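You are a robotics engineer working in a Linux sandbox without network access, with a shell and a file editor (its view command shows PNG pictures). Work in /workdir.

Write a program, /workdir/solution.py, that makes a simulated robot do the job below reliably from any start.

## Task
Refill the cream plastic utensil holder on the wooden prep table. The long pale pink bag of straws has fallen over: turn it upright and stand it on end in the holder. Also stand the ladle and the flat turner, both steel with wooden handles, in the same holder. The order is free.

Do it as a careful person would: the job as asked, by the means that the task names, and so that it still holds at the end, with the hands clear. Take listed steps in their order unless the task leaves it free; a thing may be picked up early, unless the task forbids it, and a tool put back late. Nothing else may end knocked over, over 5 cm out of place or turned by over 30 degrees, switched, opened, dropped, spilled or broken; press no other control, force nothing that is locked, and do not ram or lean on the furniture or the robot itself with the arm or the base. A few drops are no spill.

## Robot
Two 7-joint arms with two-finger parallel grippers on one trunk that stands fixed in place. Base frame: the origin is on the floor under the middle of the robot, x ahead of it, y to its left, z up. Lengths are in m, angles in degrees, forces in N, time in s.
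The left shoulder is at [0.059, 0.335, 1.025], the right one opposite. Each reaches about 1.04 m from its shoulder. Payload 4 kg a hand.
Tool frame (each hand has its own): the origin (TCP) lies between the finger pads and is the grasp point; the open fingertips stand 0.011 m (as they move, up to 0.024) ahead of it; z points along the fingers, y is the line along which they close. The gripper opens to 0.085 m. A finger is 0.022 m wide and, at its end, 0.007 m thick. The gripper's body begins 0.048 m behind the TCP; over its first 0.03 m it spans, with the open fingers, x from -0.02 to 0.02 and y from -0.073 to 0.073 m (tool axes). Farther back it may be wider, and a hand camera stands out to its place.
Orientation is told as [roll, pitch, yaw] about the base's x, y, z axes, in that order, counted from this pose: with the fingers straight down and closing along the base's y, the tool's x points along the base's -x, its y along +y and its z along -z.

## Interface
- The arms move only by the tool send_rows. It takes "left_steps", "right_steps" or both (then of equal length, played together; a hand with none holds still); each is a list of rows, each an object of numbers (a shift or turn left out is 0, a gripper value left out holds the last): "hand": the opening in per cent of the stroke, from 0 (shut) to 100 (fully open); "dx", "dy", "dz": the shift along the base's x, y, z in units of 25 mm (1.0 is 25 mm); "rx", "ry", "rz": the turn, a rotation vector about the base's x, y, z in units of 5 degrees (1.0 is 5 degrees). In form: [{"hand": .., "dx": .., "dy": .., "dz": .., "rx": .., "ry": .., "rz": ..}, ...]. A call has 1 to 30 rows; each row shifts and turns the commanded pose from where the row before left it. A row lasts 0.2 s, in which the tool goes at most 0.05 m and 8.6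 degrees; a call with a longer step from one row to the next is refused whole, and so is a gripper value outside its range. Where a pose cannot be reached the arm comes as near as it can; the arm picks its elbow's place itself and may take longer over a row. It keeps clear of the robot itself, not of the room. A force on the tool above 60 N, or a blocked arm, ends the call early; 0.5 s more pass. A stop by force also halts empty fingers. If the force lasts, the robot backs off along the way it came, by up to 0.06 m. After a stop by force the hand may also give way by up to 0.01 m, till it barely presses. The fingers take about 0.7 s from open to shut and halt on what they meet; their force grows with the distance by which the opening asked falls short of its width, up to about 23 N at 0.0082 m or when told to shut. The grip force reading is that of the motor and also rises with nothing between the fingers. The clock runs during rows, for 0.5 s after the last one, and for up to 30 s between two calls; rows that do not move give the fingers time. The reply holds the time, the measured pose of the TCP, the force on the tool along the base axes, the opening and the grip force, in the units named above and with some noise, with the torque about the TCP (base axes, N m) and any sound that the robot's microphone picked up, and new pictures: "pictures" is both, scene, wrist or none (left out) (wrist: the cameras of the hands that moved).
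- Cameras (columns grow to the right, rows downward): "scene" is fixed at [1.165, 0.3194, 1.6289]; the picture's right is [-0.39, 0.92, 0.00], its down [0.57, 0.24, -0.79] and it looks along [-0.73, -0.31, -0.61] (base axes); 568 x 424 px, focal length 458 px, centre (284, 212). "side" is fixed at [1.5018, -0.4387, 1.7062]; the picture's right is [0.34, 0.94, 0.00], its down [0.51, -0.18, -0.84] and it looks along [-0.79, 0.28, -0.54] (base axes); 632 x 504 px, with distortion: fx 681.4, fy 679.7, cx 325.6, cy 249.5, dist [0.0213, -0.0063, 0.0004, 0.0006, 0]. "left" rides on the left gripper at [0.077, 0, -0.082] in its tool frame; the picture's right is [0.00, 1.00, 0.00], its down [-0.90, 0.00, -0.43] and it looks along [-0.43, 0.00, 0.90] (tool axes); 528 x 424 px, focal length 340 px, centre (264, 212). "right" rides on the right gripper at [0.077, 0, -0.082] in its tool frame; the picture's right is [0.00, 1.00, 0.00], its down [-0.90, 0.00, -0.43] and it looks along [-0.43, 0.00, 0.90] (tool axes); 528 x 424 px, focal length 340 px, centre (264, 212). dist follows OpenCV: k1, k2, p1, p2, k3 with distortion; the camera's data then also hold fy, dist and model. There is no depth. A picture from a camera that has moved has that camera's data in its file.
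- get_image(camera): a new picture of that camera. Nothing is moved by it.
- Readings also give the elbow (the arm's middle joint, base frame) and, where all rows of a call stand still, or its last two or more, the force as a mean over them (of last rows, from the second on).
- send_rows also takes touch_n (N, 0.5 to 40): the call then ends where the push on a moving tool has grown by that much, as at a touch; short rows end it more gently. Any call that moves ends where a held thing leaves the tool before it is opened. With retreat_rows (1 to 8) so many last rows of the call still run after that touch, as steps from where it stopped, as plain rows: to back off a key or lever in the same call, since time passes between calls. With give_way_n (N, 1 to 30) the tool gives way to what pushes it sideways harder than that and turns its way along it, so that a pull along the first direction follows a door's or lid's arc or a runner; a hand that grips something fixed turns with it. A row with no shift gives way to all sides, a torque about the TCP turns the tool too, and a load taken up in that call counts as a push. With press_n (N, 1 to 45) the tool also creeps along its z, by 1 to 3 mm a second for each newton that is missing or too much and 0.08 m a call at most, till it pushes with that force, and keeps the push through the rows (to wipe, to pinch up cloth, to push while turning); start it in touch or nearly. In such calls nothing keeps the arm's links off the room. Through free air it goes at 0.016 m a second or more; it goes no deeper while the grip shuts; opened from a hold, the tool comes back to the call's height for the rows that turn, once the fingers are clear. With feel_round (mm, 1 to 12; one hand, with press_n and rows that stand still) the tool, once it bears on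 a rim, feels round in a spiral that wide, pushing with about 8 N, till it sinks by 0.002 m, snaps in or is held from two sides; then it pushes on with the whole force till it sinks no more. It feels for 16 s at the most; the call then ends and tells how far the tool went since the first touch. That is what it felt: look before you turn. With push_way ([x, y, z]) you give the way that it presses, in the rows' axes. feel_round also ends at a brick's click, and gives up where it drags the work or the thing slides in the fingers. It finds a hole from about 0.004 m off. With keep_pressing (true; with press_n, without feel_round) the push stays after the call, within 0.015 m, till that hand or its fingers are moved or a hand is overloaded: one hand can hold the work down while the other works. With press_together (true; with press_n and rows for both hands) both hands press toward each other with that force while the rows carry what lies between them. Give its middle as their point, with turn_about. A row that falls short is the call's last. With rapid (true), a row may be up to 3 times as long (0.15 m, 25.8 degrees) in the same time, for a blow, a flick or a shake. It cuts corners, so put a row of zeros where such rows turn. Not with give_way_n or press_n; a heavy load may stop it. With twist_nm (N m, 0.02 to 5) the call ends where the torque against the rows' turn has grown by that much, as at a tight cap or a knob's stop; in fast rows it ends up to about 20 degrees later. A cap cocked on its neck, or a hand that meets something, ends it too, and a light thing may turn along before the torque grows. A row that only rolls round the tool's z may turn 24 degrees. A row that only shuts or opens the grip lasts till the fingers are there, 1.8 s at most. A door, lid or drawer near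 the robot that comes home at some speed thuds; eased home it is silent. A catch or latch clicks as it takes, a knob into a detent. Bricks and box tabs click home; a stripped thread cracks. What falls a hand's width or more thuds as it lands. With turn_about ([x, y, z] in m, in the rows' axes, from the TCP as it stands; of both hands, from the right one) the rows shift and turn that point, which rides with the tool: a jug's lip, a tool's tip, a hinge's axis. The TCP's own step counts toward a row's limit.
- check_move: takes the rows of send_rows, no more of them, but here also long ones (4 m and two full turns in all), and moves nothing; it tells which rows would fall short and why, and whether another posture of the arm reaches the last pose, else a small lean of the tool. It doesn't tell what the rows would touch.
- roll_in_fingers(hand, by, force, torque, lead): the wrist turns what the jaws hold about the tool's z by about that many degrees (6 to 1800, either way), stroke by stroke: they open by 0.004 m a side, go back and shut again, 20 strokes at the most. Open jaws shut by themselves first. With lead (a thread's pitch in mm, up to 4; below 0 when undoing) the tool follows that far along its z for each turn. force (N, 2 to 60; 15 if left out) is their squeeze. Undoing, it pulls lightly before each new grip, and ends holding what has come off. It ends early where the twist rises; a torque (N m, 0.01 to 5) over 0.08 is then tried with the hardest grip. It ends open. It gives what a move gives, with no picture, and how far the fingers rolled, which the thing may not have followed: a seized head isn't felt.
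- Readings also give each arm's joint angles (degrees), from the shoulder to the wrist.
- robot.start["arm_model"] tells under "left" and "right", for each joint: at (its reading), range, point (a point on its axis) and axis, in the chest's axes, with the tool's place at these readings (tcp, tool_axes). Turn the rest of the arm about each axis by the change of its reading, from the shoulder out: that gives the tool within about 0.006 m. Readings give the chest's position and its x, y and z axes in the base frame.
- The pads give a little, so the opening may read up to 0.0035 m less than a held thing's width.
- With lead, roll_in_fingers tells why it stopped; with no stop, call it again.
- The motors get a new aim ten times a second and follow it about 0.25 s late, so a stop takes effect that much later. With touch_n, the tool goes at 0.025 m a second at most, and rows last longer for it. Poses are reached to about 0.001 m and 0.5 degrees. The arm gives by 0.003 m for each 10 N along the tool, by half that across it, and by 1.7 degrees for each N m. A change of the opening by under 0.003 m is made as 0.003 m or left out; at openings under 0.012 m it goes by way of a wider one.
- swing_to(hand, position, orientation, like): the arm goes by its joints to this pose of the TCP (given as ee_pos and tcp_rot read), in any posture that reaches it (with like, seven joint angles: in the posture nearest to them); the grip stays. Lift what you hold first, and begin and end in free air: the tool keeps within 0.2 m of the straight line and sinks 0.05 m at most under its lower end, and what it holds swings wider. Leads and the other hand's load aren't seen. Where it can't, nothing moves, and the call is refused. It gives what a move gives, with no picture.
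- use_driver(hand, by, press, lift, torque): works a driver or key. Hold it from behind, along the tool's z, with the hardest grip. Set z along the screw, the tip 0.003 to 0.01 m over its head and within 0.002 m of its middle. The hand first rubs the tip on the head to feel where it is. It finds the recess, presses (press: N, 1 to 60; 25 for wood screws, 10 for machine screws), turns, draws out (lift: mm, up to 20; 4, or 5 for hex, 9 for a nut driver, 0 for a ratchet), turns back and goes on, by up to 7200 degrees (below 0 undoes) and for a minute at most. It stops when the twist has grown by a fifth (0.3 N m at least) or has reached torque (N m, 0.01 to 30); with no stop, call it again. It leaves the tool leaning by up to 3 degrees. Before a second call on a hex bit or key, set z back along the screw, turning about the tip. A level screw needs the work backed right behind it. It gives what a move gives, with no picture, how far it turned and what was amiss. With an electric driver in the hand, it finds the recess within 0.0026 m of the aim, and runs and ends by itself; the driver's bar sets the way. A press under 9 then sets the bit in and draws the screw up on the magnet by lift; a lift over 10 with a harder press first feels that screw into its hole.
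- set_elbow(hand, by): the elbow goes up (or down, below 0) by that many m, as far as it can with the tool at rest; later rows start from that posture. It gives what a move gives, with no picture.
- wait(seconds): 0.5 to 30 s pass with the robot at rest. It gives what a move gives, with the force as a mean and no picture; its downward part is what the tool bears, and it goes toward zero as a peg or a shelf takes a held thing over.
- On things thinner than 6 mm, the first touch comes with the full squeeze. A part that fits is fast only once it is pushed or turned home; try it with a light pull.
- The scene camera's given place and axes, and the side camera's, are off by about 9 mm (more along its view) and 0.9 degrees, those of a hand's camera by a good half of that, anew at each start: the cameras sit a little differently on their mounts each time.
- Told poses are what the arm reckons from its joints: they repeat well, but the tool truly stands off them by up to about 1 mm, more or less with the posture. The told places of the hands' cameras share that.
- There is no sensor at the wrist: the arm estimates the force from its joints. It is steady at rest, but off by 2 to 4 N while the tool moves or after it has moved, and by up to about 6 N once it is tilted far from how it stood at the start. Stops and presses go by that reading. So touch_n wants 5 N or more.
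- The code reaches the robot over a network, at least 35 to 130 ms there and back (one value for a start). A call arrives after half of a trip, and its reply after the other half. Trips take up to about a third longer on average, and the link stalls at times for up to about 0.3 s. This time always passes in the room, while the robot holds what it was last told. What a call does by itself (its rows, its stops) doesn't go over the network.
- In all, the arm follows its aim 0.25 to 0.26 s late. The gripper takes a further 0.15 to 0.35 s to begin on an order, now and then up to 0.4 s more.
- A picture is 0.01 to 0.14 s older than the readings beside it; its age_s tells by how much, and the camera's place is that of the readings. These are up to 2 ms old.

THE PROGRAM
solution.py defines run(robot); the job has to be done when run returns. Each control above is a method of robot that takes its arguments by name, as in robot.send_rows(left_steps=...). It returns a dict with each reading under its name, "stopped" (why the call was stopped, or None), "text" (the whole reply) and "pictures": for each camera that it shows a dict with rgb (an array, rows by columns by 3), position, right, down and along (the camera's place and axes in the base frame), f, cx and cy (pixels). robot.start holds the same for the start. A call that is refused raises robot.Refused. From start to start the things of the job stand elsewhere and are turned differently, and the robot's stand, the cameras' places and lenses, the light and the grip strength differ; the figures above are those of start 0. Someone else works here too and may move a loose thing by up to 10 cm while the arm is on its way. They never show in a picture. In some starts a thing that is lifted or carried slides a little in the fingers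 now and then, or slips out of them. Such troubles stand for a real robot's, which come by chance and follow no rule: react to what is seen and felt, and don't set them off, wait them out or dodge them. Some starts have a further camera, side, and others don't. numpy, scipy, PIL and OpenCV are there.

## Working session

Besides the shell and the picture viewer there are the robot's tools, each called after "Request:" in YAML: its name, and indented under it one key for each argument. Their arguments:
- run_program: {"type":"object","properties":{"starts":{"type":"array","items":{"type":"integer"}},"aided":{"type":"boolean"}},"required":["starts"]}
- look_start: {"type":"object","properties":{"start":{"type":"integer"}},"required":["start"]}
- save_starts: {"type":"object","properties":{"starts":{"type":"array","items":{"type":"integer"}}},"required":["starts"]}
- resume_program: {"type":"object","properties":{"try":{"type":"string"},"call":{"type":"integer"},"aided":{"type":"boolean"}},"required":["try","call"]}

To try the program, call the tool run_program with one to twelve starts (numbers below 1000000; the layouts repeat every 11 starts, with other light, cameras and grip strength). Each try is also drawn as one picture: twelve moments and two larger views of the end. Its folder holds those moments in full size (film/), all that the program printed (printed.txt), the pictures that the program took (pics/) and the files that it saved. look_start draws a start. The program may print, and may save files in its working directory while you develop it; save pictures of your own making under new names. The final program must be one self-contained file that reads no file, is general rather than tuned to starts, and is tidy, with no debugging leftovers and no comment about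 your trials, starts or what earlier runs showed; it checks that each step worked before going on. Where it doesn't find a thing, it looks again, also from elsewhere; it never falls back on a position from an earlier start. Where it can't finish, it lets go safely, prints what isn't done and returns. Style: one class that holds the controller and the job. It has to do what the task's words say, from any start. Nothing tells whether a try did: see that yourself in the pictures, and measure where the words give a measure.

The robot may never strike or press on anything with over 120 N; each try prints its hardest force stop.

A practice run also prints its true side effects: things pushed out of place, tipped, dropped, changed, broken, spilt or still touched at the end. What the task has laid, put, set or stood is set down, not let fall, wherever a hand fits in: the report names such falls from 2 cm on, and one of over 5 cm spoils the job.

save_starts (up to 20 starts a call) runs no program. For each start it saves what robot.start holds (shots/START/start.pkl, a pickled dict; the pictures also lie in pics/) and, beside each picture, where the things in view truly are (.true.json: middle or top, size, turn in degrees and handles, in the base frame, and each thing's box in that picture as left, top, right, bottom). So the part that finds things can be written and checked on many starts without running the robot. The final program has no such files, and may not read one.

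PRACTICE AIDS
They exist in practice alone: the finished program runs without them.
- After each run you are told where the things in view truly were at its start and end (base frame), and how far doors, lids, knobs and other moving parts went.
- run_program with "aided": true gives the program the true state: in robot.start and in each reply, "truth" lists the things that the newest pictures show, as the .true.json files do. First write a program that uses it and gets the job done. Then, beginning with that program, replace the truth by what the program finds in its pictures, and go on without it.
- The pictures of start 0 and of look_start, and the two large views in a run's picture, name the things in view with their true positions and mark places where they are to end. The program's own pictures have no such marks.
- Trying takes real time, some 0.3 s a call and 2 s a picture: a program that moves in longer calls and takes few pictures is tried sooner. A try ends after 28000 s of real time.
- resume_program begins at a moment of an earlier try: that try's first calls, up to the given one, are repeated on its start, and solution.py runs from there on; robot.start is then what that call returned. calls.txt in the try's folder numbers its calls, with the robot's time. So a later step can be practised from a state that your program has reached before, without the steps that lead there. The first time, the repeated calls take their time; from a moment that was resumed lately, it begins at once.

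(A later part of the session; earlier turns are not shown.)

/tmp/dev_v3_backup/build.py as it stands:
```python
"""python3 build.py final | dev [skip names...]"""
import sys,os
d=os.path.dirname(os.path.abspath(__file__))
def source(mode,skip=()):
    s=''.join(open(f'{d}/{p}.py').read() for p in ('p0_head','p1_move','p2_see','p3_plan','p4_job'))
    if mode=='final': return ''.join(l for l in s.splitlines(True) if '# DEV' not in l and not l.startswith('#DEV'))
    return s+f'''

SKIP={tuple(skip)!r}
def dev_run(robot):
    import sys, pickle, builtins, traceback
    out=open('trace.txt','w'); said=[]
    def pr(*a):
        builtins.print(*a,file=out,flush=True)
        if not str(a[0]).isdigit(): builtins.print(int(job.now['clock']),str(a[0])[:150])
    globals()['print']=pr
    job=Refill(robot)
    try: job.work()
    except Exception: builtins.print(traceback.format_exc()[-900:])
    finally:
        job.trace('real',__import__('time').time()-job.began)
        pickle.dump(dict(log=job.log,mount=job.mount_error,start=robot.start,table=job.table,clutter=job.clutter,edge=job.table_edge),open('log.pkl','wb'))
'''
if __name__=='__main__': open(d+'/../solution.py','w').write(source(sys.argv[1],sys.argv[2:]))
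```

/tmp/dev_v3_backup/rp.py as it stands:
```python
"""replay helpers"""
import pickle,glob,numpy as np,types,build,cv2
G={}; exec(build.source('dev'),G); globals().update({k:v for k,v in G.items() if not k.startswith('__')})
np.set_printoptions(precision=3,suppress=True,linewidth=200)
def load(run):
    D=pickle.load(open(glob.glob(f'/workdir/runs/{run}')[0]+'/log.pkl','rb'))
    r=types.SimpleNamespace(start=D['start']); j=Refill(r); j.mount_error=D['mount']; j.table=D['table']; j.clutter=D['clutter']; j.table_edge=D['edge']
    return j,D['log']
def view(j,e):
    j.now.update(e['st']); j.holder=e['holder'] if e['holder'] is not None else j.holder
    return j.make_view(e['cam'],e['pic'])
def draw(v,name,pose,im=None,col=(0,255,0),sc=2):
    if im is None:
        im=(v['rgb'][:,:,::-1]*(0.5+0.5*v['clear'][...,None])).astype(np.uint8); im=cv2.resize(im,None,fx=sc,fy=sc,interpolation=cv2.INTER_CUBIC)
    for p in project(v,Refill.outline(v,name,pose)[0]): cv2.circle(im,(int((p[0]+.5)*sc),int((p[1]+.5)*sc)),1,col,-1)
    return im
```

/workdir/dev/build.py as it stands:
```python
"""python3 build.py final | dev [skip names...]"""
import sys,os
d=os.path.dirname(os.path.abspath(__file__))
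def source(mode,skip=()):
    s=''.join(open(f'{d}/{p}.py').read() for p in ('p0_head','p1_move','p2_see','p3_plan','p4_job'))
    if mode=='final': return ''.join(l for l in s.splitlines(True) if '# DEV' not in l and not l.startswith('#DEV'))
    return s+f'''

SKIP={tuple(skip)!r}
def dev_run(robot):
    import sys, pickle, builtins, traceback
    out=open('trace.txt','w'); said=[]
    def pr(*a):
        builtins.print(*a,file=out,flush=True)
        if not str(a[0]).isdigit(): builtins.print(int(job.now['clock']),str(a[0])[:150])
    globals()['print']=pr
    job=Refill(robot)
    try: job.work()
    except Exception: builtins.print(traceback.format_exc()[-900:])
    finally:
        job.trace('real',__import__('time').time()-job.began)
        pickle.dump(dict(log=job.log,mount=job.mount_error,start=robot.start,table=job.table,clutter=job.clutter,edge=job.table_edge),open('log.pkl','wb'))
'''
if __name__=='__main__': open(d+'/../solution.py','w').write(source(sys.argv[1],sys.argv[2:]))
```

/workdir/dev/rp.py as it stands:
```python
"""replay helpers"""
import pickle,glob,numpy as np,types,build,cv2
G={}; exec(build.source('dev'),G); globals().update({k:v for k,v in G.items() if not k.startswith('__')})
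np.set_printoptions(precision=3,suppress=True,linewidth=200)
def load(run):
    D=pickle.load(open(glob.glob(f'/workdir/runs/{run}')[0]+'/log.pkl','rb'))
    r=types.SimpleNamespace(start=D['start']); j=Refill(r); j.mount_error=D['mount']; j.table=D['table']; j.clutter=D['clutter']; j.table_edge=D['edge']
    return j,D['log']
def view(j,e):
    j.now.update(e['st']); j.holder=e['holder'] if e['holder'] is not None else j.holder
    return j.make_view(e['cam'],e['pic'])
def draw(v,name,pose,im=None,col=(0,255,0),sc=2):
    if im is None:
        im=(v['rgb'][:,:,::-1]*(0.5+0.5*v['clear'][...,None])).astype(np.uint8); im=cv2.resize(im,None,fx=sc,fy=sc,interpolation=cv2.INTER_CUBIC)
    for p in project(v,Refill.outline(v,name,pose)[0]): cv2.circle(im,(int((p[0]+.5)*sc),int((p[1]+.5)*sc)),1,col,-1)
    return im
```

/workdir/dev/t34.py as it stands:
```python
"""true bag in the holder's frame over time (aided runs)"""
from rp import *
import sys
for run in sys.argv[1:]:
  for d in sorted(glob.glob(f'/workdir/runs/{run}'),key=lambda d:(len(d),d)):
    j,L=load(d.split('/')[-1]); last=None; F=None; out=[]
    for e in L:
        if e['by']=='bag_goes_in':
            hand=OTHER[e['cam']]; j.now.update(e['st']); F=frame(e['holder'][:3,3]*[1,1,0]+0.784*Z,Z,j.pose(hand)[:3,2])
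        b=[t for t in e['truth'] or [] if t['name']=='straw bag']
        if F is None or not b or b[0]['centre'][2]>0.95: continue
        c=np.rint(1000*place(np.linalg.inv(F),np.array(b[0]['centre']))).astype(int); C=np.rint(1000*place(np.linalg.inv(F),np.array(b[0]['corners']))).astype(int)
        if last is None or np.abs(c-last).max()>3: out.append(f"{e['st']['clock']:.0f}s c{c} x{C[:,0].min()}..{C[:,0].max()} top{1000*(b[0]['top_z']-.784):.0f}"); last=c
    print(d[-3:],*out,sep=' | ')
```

View /workdir/dev/m.png

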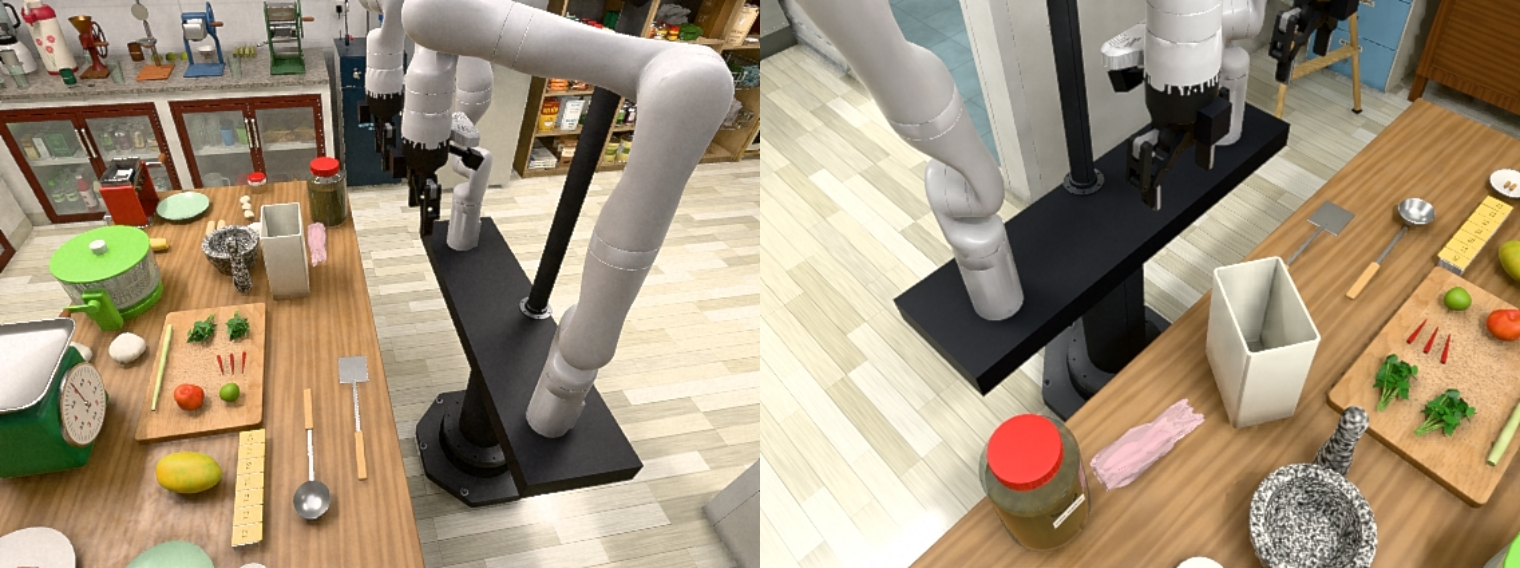

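Request:
run_program:
  starts: [34,39,41,36,29,33,38,26,42,917,21,35]
  aided: true

```text
start 34: the program ran to its end; ended at 102 s after 101 calls; force stops 0; side effects: none; picture: runs/036_start34/film.png
truly, at the start (base frame, m): ladle middle [0.622, 0.357, 0.793], turned 87.0 degrees; turner middle [0.52, 0.34, 0.784], turned 90.0 degrees; straw bag middle [0.576, -0.31, 0.795], turned 169.0 degrees; utensil holder middle [0.496, 0.081, 0.885], turned 95.0 degrees
truly, at the end (base frame, m): ladle middle [0.622, 0.357, 0.793], turned 87.0 degrees; turner middle [0.52, 0.34, 0.784], turned 90.0 degrees; straw bag middle [0.503, 0.119, 0.861]; sour plum jar middle [0.53, -0.48, 0.88], turned 90.0 degrees; utensil holder middle [0.496, 0.081, 0.885], turned 95.0 degrees
truly, parts that move: morning pill box sunday lid turns from 0 (shut) to 110 (open) degrees: -0 at the start, -0 to -0 on the way, -0 at the end; morning pill box saturday lid turns from 0 (shut) to 110 (open) degrees: -0 at the start, -0 to -0 on the way, -0 at the end; morning pill box friday lid turns from 0 (shut) to 110 (open) degrees: -0 at the start, -0 to -0 on the way, -0 at the end; morning pill box thursday lid turns from 0 (shut) to 110 (open) degrees: -0 at the start, -0 to -0 on the way, -0 at the end; morning pill box wednesday lid turns from 0 (shut) to 110 (open) degrees: -0 at the start, -0 to -0 on the way, -0 at the end; morning pill box tuesday lid turns from 0 (shut) to 110 (open) degrees: -0 at the start, -0 to -0 on the way, -0 at the end
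102 Not seen standing in the holder: ladle, turner

start 39: the program ran to its end; ended at 103 s after 94 calls; force stops 0; side effects: none; picture: runs/036_start39/film.png
truly, at the start (base frame, m): ladle middle [0.63, 0.342, 0.793], turned 90.0 degrees; turner middle [0.495, 0.38, 0.784], turned -93.0 degrees; straw bag middle [0.576, -0.31, 0.795], turned 169.0 degrees; utensil holder middle [0.531, 0.051, 0.885], turned -67.0 degrees
truly, at the end (base frame, m): ladle middle [0.63, 0.342, 0.793], turned 90.0 degrees; turner middle [0.495, 0.38, 0.784], turned -93.0 degrees; straw bag middle [0.52, 0.089, 0.867]; sour plum jar middle [0.53, -0.48, 0.88], turned 90.0 degrees
truly, parts that move: morning pill box sunday lid turns from 0 (shut) to 110 (open) degrees: -0 at the start, -0 to -0 on the way, -0 at the end; morning pill box saturday lid turns from 0 (shut) to 110 (open) degrees: -0 at the start, -0 to -0 on the way, -0 at the end; morning pill box friday lid turns from 0 (shut) to 110 (open) degrees: -0 at the start, -0 to -0 on the way, -0 at the end; morning pill box thursday lid turns from 0 (shut) to 110 (open) degrees: -0 at the start, -0 to -0 on the way, -0 at the end; morning pill box wednesday lid turns from 0 (shut) to 110 (open) degrees: -0 at the start, -0 to -0 on the way, -0 at the end; morning pill box tuesday lid turns from 0 (shut) to 110 (open) degrees: -0 at the start, -0 to -0 on the way, -0 at the end
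102 Not seen standing in the holder: ladle, turner

start 41: the program ran to its end; ended at 105 s after 85 calls; force stops 0; side effects: none; picture: runs/036_start41/film.png
truly, at the start (base frame, m): ladle middle [0.576, 0.329, 0.793], turned 99.0 degrees; turner middle [0.47, 0.34, 0.784], turned 90.0 degrees; straw bag middle [0.526, -0.31, 0.795], turned 169.0 degrees; utensil holder middle [0.506, -0.041, 0.885], turned -43.0 degrees
truly, at the end (base frame, m): ladle middle [0.576, 0.329, 0.793], turned 99.0 degrees; turner middle [0.47, 0.34, 0.784], turned 90.0 degrees; straw bag middle [0.541, -0.062, 0.864]; sour plum jar middle [0.48, -0.48, 0.88], turned 90.0 degrees; morning pill box friday lid middle [0.691, 0.37, 0.804], turned to -0.0 degrees (shut 0.0, open 110.0); morning pill box thursday lid middle [0.691, 0.4, 0.804], turned to -0.0 degrees (shut 0.0, open 110.0); morning pill box saturday lid middle [0.691, 0.34, 0.804], turned to -0.0 degrees (shut 0.0, open 110.0)
truly, parts that move: morning pill box friday lid turns from 0 (shut) to 110 (open) degrees: -0 at the start, -0 to -0 on the way, -0 at the end; morning pill box thursday lid turns from 0 (shut) to 110 (open) degrees: -0 at the start, -0 to -0 on the way, -0 at the end; morning pill box saturday lid turns from 0 (shut) to 110 (open) degrees: -0 at the start, -0 to -0 on the way, -0 at the end; morning pill box wednesday lid turns from 0 (shut) to 110 (open) degrees: -0 at the start, -0 to -0 on the way, -0 at the end; morning pill box sunday lid turns from 0 (shut) to 110 (open) degrees: -0 at the start, -0 to -0 on the way, -0 at the end; morning pill box tuesday lid turns from 0 (shut) to 110 (open) degrees: -0 at the start, -0 to -0 on the way, -0 at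 the end
105 Not seen standing in the holder: ladle, turner

start 36: the program ran to its end; ended at 112 s after 95 calls; force stops 0; side effects: none; picture: runs/036_start36/film.png
truly, at the start (base frame, m): ladle middle [0.509, 0.342, 0.793], turned 89.0 degrees; turner middle [0.407, 0.384, 0.784], turned 86.0 degrees; straw bag middle [0.476, -0.31, 0.795], turned 169.0 degrees; utensil holder middle [0.506, 0.071, 0.885], turned 21.0 degrees
truly, at the end (base frame, m): ladle middle [0.509, 0.342, 0.793], turned 89.0 degrees; turner middle [0.407, 0.384, 0.784], turned 86.0 degrees; straw bag middle [0.539, 0.092, 0.862]; sour plum jar middle [0.43, -0.48, 0.88], turned 90.0 degrees; morning pill box friday lid middle [0.641, 0.37, 0.804], turned to -0.0 degrees (shut 0.0, open 110.0); morning pill box thursday lid middle [0.641, 0.4, 0.804], turned to -0.0 degrees (shut 0.0, open 110.0); morning pill box saturday lid middle [0.641, 0.34, 0.804], turned to -0.0 degrees (shut 0.0, open 110.0); morning pill box wednesday lid middle [0.641, 0.43, 0.804], turned to -0.0 degrees (shut 0.0, open 110.0); morning pill box sunday lid middle [0.641, 0.31, 0.804], turned to -0.0 degrees (shut 0.0, open 110.0); morning pill box tuesday lid middle [0.641, 0.46, 0.804], turned to -0.0 degrees (shut 0.0, open 110.0); garlic clove middle [0.651, -0.42, 0.795], turned 90.0 degrees; morning pill box monday lid middle [0.641, 0.49, 0.804], turned to -0.0 degrees (shut 0.0, open 110.0); morning pill box middle [0.645, 0.4, 0.791], turned -90.0 degrees; utensil holder middle [0.506, 0.071, 0.885], turned 21.0 degrees; garlic clove middle [0.669, -0.42, 0.795], turned 90.0 degrees; sauce dish middle [0.66, -0.42, 0.791], turned 90.0 degrees
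truly, parts that move: morning pill box friday lid turns from 0 (shut) to 110 (open) degrees: -0 at the start, -0 to -0 on the way, -0 at the end; morning pill box thursday lid turns from 0 (shut) to 110 (open) degrees: -0 at the start, -0 to -0 on the way, -0 at the end; morning pill box saturday lid turns from 0 (shut) to 110 (open) degrees: -0 at the start, -0 to -0 on the way, -0 at the end; morning pill box wednesday lid turns from 0 (shut) to 110 (open) degrees: -0 at the start, -0 to -0 on the way, -0 at the end; morning pill box sunday lid turns from 0 (shut) to 110 (open) degrees: -0 at the start, -0 to -0 on the way, -0 at the end; morning pill box tuesday lid turns from 0 (shut) to 110 (open) degrees: -0 at the start, -0 to -0 on the way, -0 at the end; morning pill box monday lid turns from 0 (shut) to 110 (open) degrees: -0 at the start, -0 to -0 on the way, -0 at the end
111 Not seen standing in the holder: ladle, turner

start 29: the program ran to its end; ended at 108 s after 94 calls; force stops 0; side effects: none; picture: runs/036_start29/film.png
truly, at the start (base frame, m): ladle middle [0.58, 0.292, 0.793], turned 90.0 degrees; turner middle [0.476, 0.368, 0.784], turned 89.0 degrees; straw bag middle [0.526, -0.36, 0.795], turned 169.0 degrees; utensil holder middle [0.499, 0.007, 0.885], turned -7.0 degrees
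truly, at the end (base frame, m): ladle middle [0.58, 0.292, 0.793], turned 90.0 degrees; turner middle [0.476, 0.368, 0.784], turned 89.0 degrees; straw bag middle [0.542, -0.001, 0.869]; sour plum jar middle [0.48, -0.53, 0.88], turned 90.0 degrees; morning pill box wednesday lid middle [0.691, 0.38, 0.804], turned to -0.0 degrees (shut 0.0, open 110.0); morning pill box thursday lid middle [0.691, 0.35, 0.804], turned to -0.0 degrees (shut 0.0, open 110.0); morning pill box tuesday lid middle [0.691, 0.41, 0.804], turned to -0.0 degrees (shut 0.0, open 110.0)
truly, parts that move: morning pill box wednesday lid turns from 0 (shut) to 110 (open) degrees: -0 at the start, -0 to -0 on the way, -0 at the end; morning pill box tuesday lid turns from 0 (shut) to 110 (open) degrees: -0 at the start, -0 to -0 on the way, -0 at the end; morning pill box thursday lid turns from 0 (shut) to 110 (open) degrees: -0 at the start, -0 to -0 on the way, -0 at the end; morning pill box sunday lid turns from 0 (shut) to 110 (open) degrees: -0 at the start, -0 to -0 on the way, -0 at the end; morning pill box saturday lid turns from 0 (shut) to 110 (open) degrees: -0 at the start, -0 to -0 on the way, -0 at the end; morning pill box friday lid turns from 0 (shut) to 110 (open) degrees: -0 at the start, -0 to -0 on the way, -0 at the end; morning pill box monday lid turns from 0 (shut) to 110 (open) degrees: -0 at the start, -0 to -0 on the way, -0 at the end
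108 Not seen standing in the holder: ladle, turner

start 33: the program ran to its end; ended at 97 s after 85 calls; force stops 0; side effects: none; picture: runs/036_start33/film.png
truly, at the start (base frame, m): ladle middle [0.58, 0.342, 0.793], turned 90.0 degrees; turner middle [0.47, 0.34, 0.784], turned 90.0 degrees; straw bag middle [0.527, -0.31, 0.795], turned 169.0 degrees; utensil holder middle [0.471, 0.02, 0.885], turned 82.0 degrees
truly, at the end (base frame, m): ladle middle [0.58, 0.342, 0.793], turned 90.0 degrees; turner middle [0.47, 0.34, 0.784], turned 90.0 degrees; straw bag middle [0.474, 0.062, 0.868]; sour plum jar middle [0.48, -0.48, 0.88], turned 90.0 degrees; morning pill box friday lid middle [0.691, 0.37, 0.804], turned to -0.0 degrees (shut 0.0, open 110.0); morning pill box thursday lid middle [0.691, 0.4, 0.804], turned to -0.0 degrees (shut 0.0, open 110.0); morning pill box saturday lid middle [0.691, 0.34, 0.804], turned to -0.0 degrees (shut 0.0, open 110.0); morning pill box wednesday lid middle [0.691, 0.43, 0.804], turned to -0.0 degrees (shut 0.0, open 110.0)
truly, parts that move: morning pill box friday lid turns from 0 (shut) to 110 (open) degrees: -0 at the start, -0 to -0 on the way, -0 at the end; morning pill box thursday lid turns from 0 (shut) to 110 (open) degrees: -0 at the start, -0 to -0 on the way, -0 at the end; morning pill box saturday lid turns from 0 (shut) to 110 (open) degrees: -0 at the start, -0 to -0 on the way, -0 at the end; morning pill box wednesday lid turns from 0 (shut) to 110 (open) degrees: -0 at the start, -0 to -0 on the way, -0 at the end; morning pill box sunday lid turns from 0 (shut) to 110 (open) degrees: -0 at the start, -0 to -0 on the way, -0 at the end; morning pill box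 tuesday lid turns from 0 (shut) to 110 (open) degrees: -0 at the start, -0 to -0 on the way, -0 at the end
96 Not seen standing in the holder: ladle, turner

start 38: the program ran to its end; ended at 107 s after 95 calls; force stops 0; side effects: none; picture: runs/036_start38/film.png
truly, at the start (base frame, m): ladle middle [0.588, 0.501, 0.793], turned -91.0 degrees; turner middle [0.47, 0.34, 0.784], turned 90.0 degrees; straw bag middle [0.526, -0.31, 0.795], turned 169.0 degrees; utensil holder middle [0.545, -0.025, 0.885], turned -139.0 degrees
truly, at the end (base frame, m): ladle middle [0.588, 0.501, 0.793], turned -91.0 degrees; turner middle [0.47, 0.34, 0.784], turned 90.0 degrees; straw bag middle [0.572, 0.006, 0.866]; sour plum jar middle [0.48, -0.48, 0.88], turned 90.0 degrees; morning pill box friday lid middle [0.691, 0.37, 0.804], turned to -0.0 degrees (shut 0.0, open 110.0); morning pill box thursday lid middle [0.691, 0.4, 0.804], turned to -0.0 degrees (shut 0.0, open 110.0); morning pill box saturday lid middle [0.691, 0.34, 0.804], turned to -0.0 degrees (shut 0.0, open 110.0)
truly, parts that move: morning pill box friday lid turns from 0 (shut) to 110 (open) degrees: -0 at the start, -0 to -0 on the way, -0 at the end; morning pill box thursday lid turns from 0 (shut) to 110 (open) degrees: -0 at the start, -0 to -0 on the way, -0 at the end; morning pill box saturday lid turns from 0 (shut) to 110 (open) degrees: -0 at the start, -0 to -0 on the way, -0 at the end; morning pill box sunday lid turns from 0 (shut) to 110 (open) degrees: -0 at the start, -0 to -0 on the way, -0 at the end; morning pill box wednesday lid turns from 0 (shut) to 110 (open) degrees: -0 at the start, -0 to -0 on the way, -0 at the end; morning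 pill box tuesday lid turns from 0 (shut) to 110 (open) degrees: -0 at the start, -0 to -0 on the way, -0 at the end
107 Not seen standing in the holder: ladle, turner

start 26: the program ran to its end; ended at 148 s after 124 calls; force stops 0; side effects: none; picture: runs/036_start26/film.png
truly, at the start (base frame, m): ladle middle [0.54, 0.215, 0.793], turned 93.0 degrees; turner middle [0.42, 0.111, 0.784], turned 92.0 degrees; straw bag middle [0.477, -0.36, 0.795], turned 169.0 degrees; utensil holder middle [0.516, -0.178, 0.885], turned -34.0 degrees
truly, at the end (base frame, m): ladle middle [0.54, 0.215, 0.793], turned 93.0 degrees; turner middle [0.42, 0.111, 0.784], turned 92.0 degrees; straw bag middle [0.554, -0.194, 0.868]; sour plum jar middle [0.43, -0.53, 0.88], turned 90.0 degrees; utensil holder middle [0.516, -0.178, 0.885], turned -34.0 degrees; morning pill box wednesday lid middle [0.641, 0.38, 0.804], turned to -0.0 degrees (shut 0.0, open 110.0); morning pill box tuesday lid middle [0.641, 0.41, 0.804], turned to -0.0 degrees (shut 0.0, open 110.0); morning pill box thursday lid middle [0.641, 0.35, 0.804], turned to -0.0 degrees (shut 0.0, open 110.0); morning pill box monday lid middle [0.641, 0.44, 0.804], turned to -0.0 degrees (shut 0.0, open 110.0); morning pill box friday lid middle [0.641, 0.32, 0.804], turned to -0.0 degrees (shut 0.0, open 110.0); morning pill box saturday lid middle [0.641, 0.29, 0.804], turned to -0.0 degrees (shut 0.0, open 110.0); morning pill box sunday lid middle [0.641, 0.26, 0.804], turned to -0.0 degrees (shut 0.0, open 110.0); morning pill box middle [0.645, 0.35, 0.791], turned -90.0 degrees; stone pestle middle [0.69, -0.215, 0.865], turned 90.0 degrees; garlic clove middle [0.651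, -0.47, 0.795], turned 90.0 degrees
truly, parts that move: morning pill box wednesday lid turns from 0 (shut) to 110 (open) degrees: -0 at the start, -0 to -0 on the way, -0 at the end; morning pill box thursday lid turns from 0 (shut) to 110 (open) degrees: -0 at the start, -0 to -0 on the way, -0 at the end; morning pill box tuesday lid turns from 0 (shut) to 110 (open) degrees: -0 at the start, -0 to -0 on the way, -0 at the end; morning pill box friday lid turns from 0 (shut) to 110 (open) degrees: -0 at the start, -0 to -0 on the way, -0 at the end; morning pill box monday lid turns from 0 (shut) to 110 (open) degrees: -0 at the start, -0 to -0 on the way, -0 at the end; morning pill box saturday lid turns from 0 (shut) to 110 (open) degrees: -0 at the start, -0 to -0 on the way, -0 at the end; morning pill box sunday lid turns from 0 (shut) to 110 (open) degrees: -0 at the start, -0 to -0 on the way, -0 at the end; dial turns from 0 (shut) to 355 (open) degrees: 0 at the start, 0 to 0 on the way, 0 at the end
147 Not seen standing in the holder: ladle, turner

start 42: the program ran to its end; ended at 167 s after 127 calls; force stops 0; side effects: none; picture: runs/036_start42/film.png
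truly, at the start (base frame, m): ladle middle [0.63, 0.342, 0.793], turned 90.0 degrees; turner middle [0.488, 0.294, 0.784], turned -85.0 degrees; straw bag middle [0.576, -0.31, 0.795], turned 169.0 degrees; utensil holder middle [0.573, -0.03, 0.885], turned -13.0 degrees
truly, at the end (base frame, m): ladle middle [0.63, 0.342, 0.793], turned 90.0 degrees; turner middle [0.488, 0.294, 0.784], turned -85.0 degrees; straw bag middle [0.611, -0.035, 0.866]; sour plum jar middle [0.53, -0.48, 0.88], turned 90.0 degrees
truly, parts that move: morning pill box sunday lid turns from 0 (shut) to 110 (open) degrees: -0 at the start, -0 to -0 on the way, -0 at the end; morning pill box saturday lid turns from 0 (shut) to 110 (open) degrees: -0 at the start, -0 to -0 on the way, -0 at the end; morning pill box friday lid turns from 0 (shut) to 110 (open) degrees: -0 at the start, -0 to -0 on the way, -0 at the end; morning pill box thursday lid turns from 0 (shut) to 110 (open) degrees: -0 at the start, -0 to -0 on the way, -0 at the end; morning pill box wednesday lid turns from 0 (shut) to 110 (open) degrees: -0 at the start, -0 to -0 on the way, -0 at the end; morning pill box tuesday lid turns from 0 (shut) to 110 (open) degrees: -0 at the start, -0 to -0 on the way, -0 at the end
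55 Trouble: stopped in row 6 (right hand): the held thing left the tool; the commanded pose is now the measured one
166 Not seen standing in the holder: ladle, turner

start 917: the program ran to its end; ended at 157 s after 125 calls; force stops 0; side effects: none; picture: runs/036_start917/film.png
truly, at the start (base frame, m): ladle middle [0.54, 0.215, 0.793], turned 93.0 degrees; turner middle [0.42, 0.111, 0.784], turned 92.0 degrees; straw bag middle [0.476, -0.36, 0.795], turned 169.0 degrees; utensil holder middle [0.516, -0.178, 0.885], turned -34.0 degrees; sour plum jar middle [0.43, -0.53, 0.88], turned 90.0 degrees
truly, at the end (base frame, m): ladle middle [0.54, 0.215, 0.793], turned 93.0 degrees; turner middle [0.42, 0.111, 0.784], turned 92.0 degrees; straw bag middle [0.553, -0.188, 0.868]; sour plum jar middle [0.43, -0.53, 0.88], turned 90.0 degrees; utensil holder middle [0.516, -0.178, 0.885], turned -34.0 degrees; morning pill box wednesday lid middle [0.641, 0.38, 0.804], turned to -0.0 degrees (shut 0.0, open 110.0); morning pill box tuesday lid middle [0.641, 0.41, 0.804], turned to -0.0 degrees (shut 0.0, open 110.0); morning pill box thursday lid middle [0.641, 0.35, 0.804], turned to -0.0 degrees (shut 0.0, open 110.0); morning pill box monday lid middle [0.641, 0.44, 0.804], turned to -0.0 degrees (shut 0.0, open 110.0); morning pill box friday lid middle [0.641, 0.32, 0.804], turned to -0.0 degrees (shut 0.0, open 110.0); morning pill box saturday lid middle [0.641, 0.29, 0.804], turned to -0.0 degrees (shut 0.0, open 110.0); morning pill box sunday lid middle [0.641, 0.26, 0.804], turned to -0.0 degrees (shut 0.0, open 110.0); morning pill box middle [0.645, 0.35, 0.791], turned -90.0 degrees; stone pestle middle [0.69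, -0.215, 0.865], turned 90.0 degrees; garlic clove middle [0.651, -0.47, 0.795], turned 90.0 degrees
truly, parts that move: morning pill box wednesday lid turns from 0 (shut) to 110 (open) degrees: -0 at the start, -0 to -0 on the way, -0 at the end; morning pill box tuesday lid turns from 0 (shut) to 110 (open) degrees: -0 at the start, -0 to -0 on the way, -0 at the end; morning pill box thursday lid turns from 0 (shut) to 110 (open) degrees: -0 at the start, -0 to -0 on the way, -0 at the end; morning pill box monday lid turns from 0 (shut) to 110 (open) degrees: -0 at the start, -0 to -0 on the way, -0 at the end; morning pill box friday lid turns from 0 (shut) to 110 (open) degrees: -0 at the start, -0 to -0 on the way, -0 at the end; morning pill box saturday lid turns from 0 (shut) to 110 (open) degrees: -0 at the start, -0 to -0 on the way, -0 at the end; morning pill box sunday lid turns from 0 (shut) to 110 (open) degrees: -0 at the start, -0 to -0 on the way, -0 at the end; dial turns from 0 (shut) to 355 (open) degrees: 0 at the start, 0 to 0 on the way, 0 at the end
156 Not seen standing in the holder: ladle, turner

start 21: the program ran to its end; ended at 97 s after 93 calls; force stops 0; side effects: none; picture: runs/036_start21/film.png
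truly, at the start (base frame, m): ladle middle [0.638, 0.298, 0.793], turned -78.0 degrees; turner middle [0.52, 0.34, 0.784], turned 90.0 degrees; straw bag middle [0.576, -0.31, 0.795], turned 169.0 degrees; utensil holder middle [0.564, -0.031, 0.885], turned 107.0 degrees
truly, at the end (base frame, m): ladle middle [0.638, 0.298, 0.793], turned -78.0 degrees; turner middle [0.52, 0.34, 0.784], turned 90.0 degrees; straw bag middle [0.554, 0.008, 0.868]; sour plum jar middle [0.53, -0.48, 0.88], turned 90.0 degrees
truly, parts that move: morning pill box sunday lid turns from 0 (shut) to 110 (open) degrees: -0 at the start, -0 to -0 on the way, -0 at the end; morning pill box saturday lid turns from 0 (shut) to 110 (open) degrees: -0 at the start, -0 to -0 on the way, -0 at the end; morning pill box friday lid turns from 0 (shut) to 110 (open) degrees: -0 at the start, -0 to -0 on the way, -0 at the end; morning pill box thursday lid turns from 0 (shut) to 110 (open) degrees: -0 at the start, -0 to -0 on the way, -0 at the end; morning pill box wednesday lid turns from 0 (shut) to 110 (open) degrees: -0 at the start, -0 to -0 on the way, -0 at the end; morning pill box tuesday lid turns from 0 (shut) to 110 (open) degrees: -0 at the start, -0 to -0 on the way, -0 at the end
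97 Not seen standing in the holder: ladle, turner

start 35: the program ran to its end; ended at 163 s after 126 calls; force stops 0; side effects: none; picture: runs/036_start35/film.png
truly, at the start (base frame, m): ladle middle [0.58, 0.342, 0.793], turned 90.0 degrees; turner middle [0.478, 0.271, 0.784], turned -93.0 degrees; straw bag middle [0.528, -0.314, 0.795], turned 179.0 degrees; utensil holder middle [0.611, -0.175, 0.885], turned 90.0 degrees
truly, at the end (base frame, m): ladle middle [0.58, 0.342, 0.793], turned 90.0 degrees; turner middle [0.478, 0.271, 0.784], turned -93.0 degrees; straw bag middle [0.602, -0.134, 0.865]; sour plum jar middle [0.48, -0.48, 0.88], turned 90.0 degrees; utensil holder middle [0.611, -0.175, 0.885], turned 90.0 degrees; morning pill box friday lid middle [0.691, 0.37, 0.804], turned to -0.0 degrees (shut 0.0, open 110.0); morning pill box thursday lid middle [0.691, 0.4, 0.804], turned to -0.0 degrees (shut 0.0, open 110.0); morning pill box saturday lid middle [0.691, 0.34, 0.804], turned to -0.0 degrees (shut 0.0, open 110.0); morning pill box wednesday lid middle [0.691, 0.43, 0.804], turned to -0.0 degrees (shut 0.0, open 110.0)
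truly, parts that move: morning pill box friday lid turns from 0 (shut) to 110 (open) degrees: -0 at the start, -0 to -0 on the way, -0 at the end; morning pill box thursday lid turns from 0 (shut) to 110 (open) degrees: -0 at the start, -0 to -0 on the way, -0 at the end; morning pill box saturday lid turns from 0 (shut) to 110 (open) degrees: -0 at the start, -0 to -0 on the way, -0 at the end; morning pill box sunday lid turns from 0 (shut) to 110 (open) degrees: -0 at the start, -0 to -0 on the way, -0 at the end; morning pill box wednesday lid turns from 0 (shut) to 110 (open) degrees: -0 at the start, -0 to -0 on the way, -0 at the end; dial turns from 0 (shut) to 355 (open) degrees: 0 at the start, 0 to 0 on the way, 0 at the end
163 Not seen standing in the holder: ladle, turner
```

```bash
cd /workdir/dev; python3 t34.py '036*' | cut -c1-200; for d in ../runs/036*; do echo -n "${d: -3} "; grep -h "hang spare\|goes in\|straws" $d/trace.txt | cut -d' ' -f2- | tr '\n' '|' | cut -c1-230; echo; done; du -sh ../runs; df -h /workdir | tail -1
```

```text
t21 | 82s c[39 -1 84] x2..69 top174
t26 | 128s c[42  7 84] x-2..71 top173
t29 | 85s c[43 -2 85] x11..69 top174
t33 | 84s c[42  3 84] x1..70 top173
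t34 | 88s c[ 37 -10  77] x-10..70 top163
t35 | 148s c[43  9 81] x-1..72 top171
t36 | 88s c[39  8 78] x-7..70 top164
t38 | 86s c[39  6 82] x1..68 top170
t39 | 81s c[40 -5 83] x4..70 top171
t41 | 81s c[39  9 80] x-4..69 top168
t42 | 144s c[39  4 82] x-2..71 top170
917 | 137s c[35 12 84] x-10..70 top173
t21 goes in 0.267 0.0|hang spare -0.001 tilt 25.6 depth 0.009 short 0|straws 4819 [-0.    -0.036  0.03 ] [ 0.036 -0.     0.094] [0.068 0.028 0.198]|

t26 goes in 0.235 0.0|hang spare -0.007 tilt 37.451 depth -0.002 short 0|straws 3159 [-0.068 -0.036  0.03 ] [-0.043 -0.01   0.088] [-0.008  0.016  0.198]|

t29 goes in 0.435 0.0|hang spare 0.01 tilt 12.0 depth 0.014 short 0|straws 4797 [-0.068 -0.028  0.03 ] [-0.038  0.005  0.098] [0.    0.04  0.198]|

t33 goes in 0.268 0.0|hang spare -0.003 tilt 28.044 depth 0.006 short 0|straws 3936 [ 0.004 -0.028  0.03 ] [0.042 0.005 0.09 ] [0.068 0.032 0.198]|

t34 goes in 0.32 0.0|hang spare -0.005 tilt 32.09 depth 0.003 short 0|straws 4285 [-0.012 -0.044  0.03 ] [ 0.032 -0.007  0.091] [0.068 0.04  0.198]|

t35 goes in 0.314 0.0|hang spare 0.01 tilt 12.0 depth 0.014 short 0|straws 5115 [-0.008 -0.036  0.03 ] [0.035 0.009 0.091] [0.068 0.044 0.198]|

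t36 goes in 0.27 0.0|hang spare 0.007 tilt 12.0 depth 0.014 short 0|straws 5430 [-0.016 -0.02   0.03 ] [0.028 0.008 0.093] [0.068 0.044 0.198]|

t38 goes in 0.424 0.0|hang spare -0.018 tilt 41.0 depth -0.006 short 0|straws 5723 [-0.008 -0.028  0.03 ] [0.034 0.004 0.098] [0.068 0.04  0.198]|

t39 goes in 0.309 0.0|hang spare -0.009 tilt 40.264 depth -0.005 short 0|straws 4545 [ 0.    -0.036  0.03 ] [ 0.037 -0.004  0.091] [0.068 0.028 0.198]|

t41 goes in 0.434 0.0|hang spare -0.013 tilt 41.0 depth -0.006 short 0|straws 4336 [-0.068 -0.044  0.03 ] [-0.04  -0.009  0.088] [-0.     0.028  0.198]|

t42 goes in 0.354 0.0|hang spare -0.004 tilt 31.163 depth 0.004 short 0|straws 5091 [-0.068 -0.036  0.03 ] [-0.032 -0.002  0.094] [0.012 0.028 0.198]|

917 goes in 0.303 0.0|hang spare 0.011 tilt 12.0 depth 0.014 short 0|straws 4130 [-0.068 -0.044  0.03 ] [-0.038 -0.013  0.09 ] [0.004 0.024 0.198]|

7.9G	../runs
/dev/vda        252G  9.8G   72G  13% /
```

```bash
cd /workdir/dev; python3 build.py dev; rm -rf ../runs/00[1-9]_*
```

```text
(no output)
```

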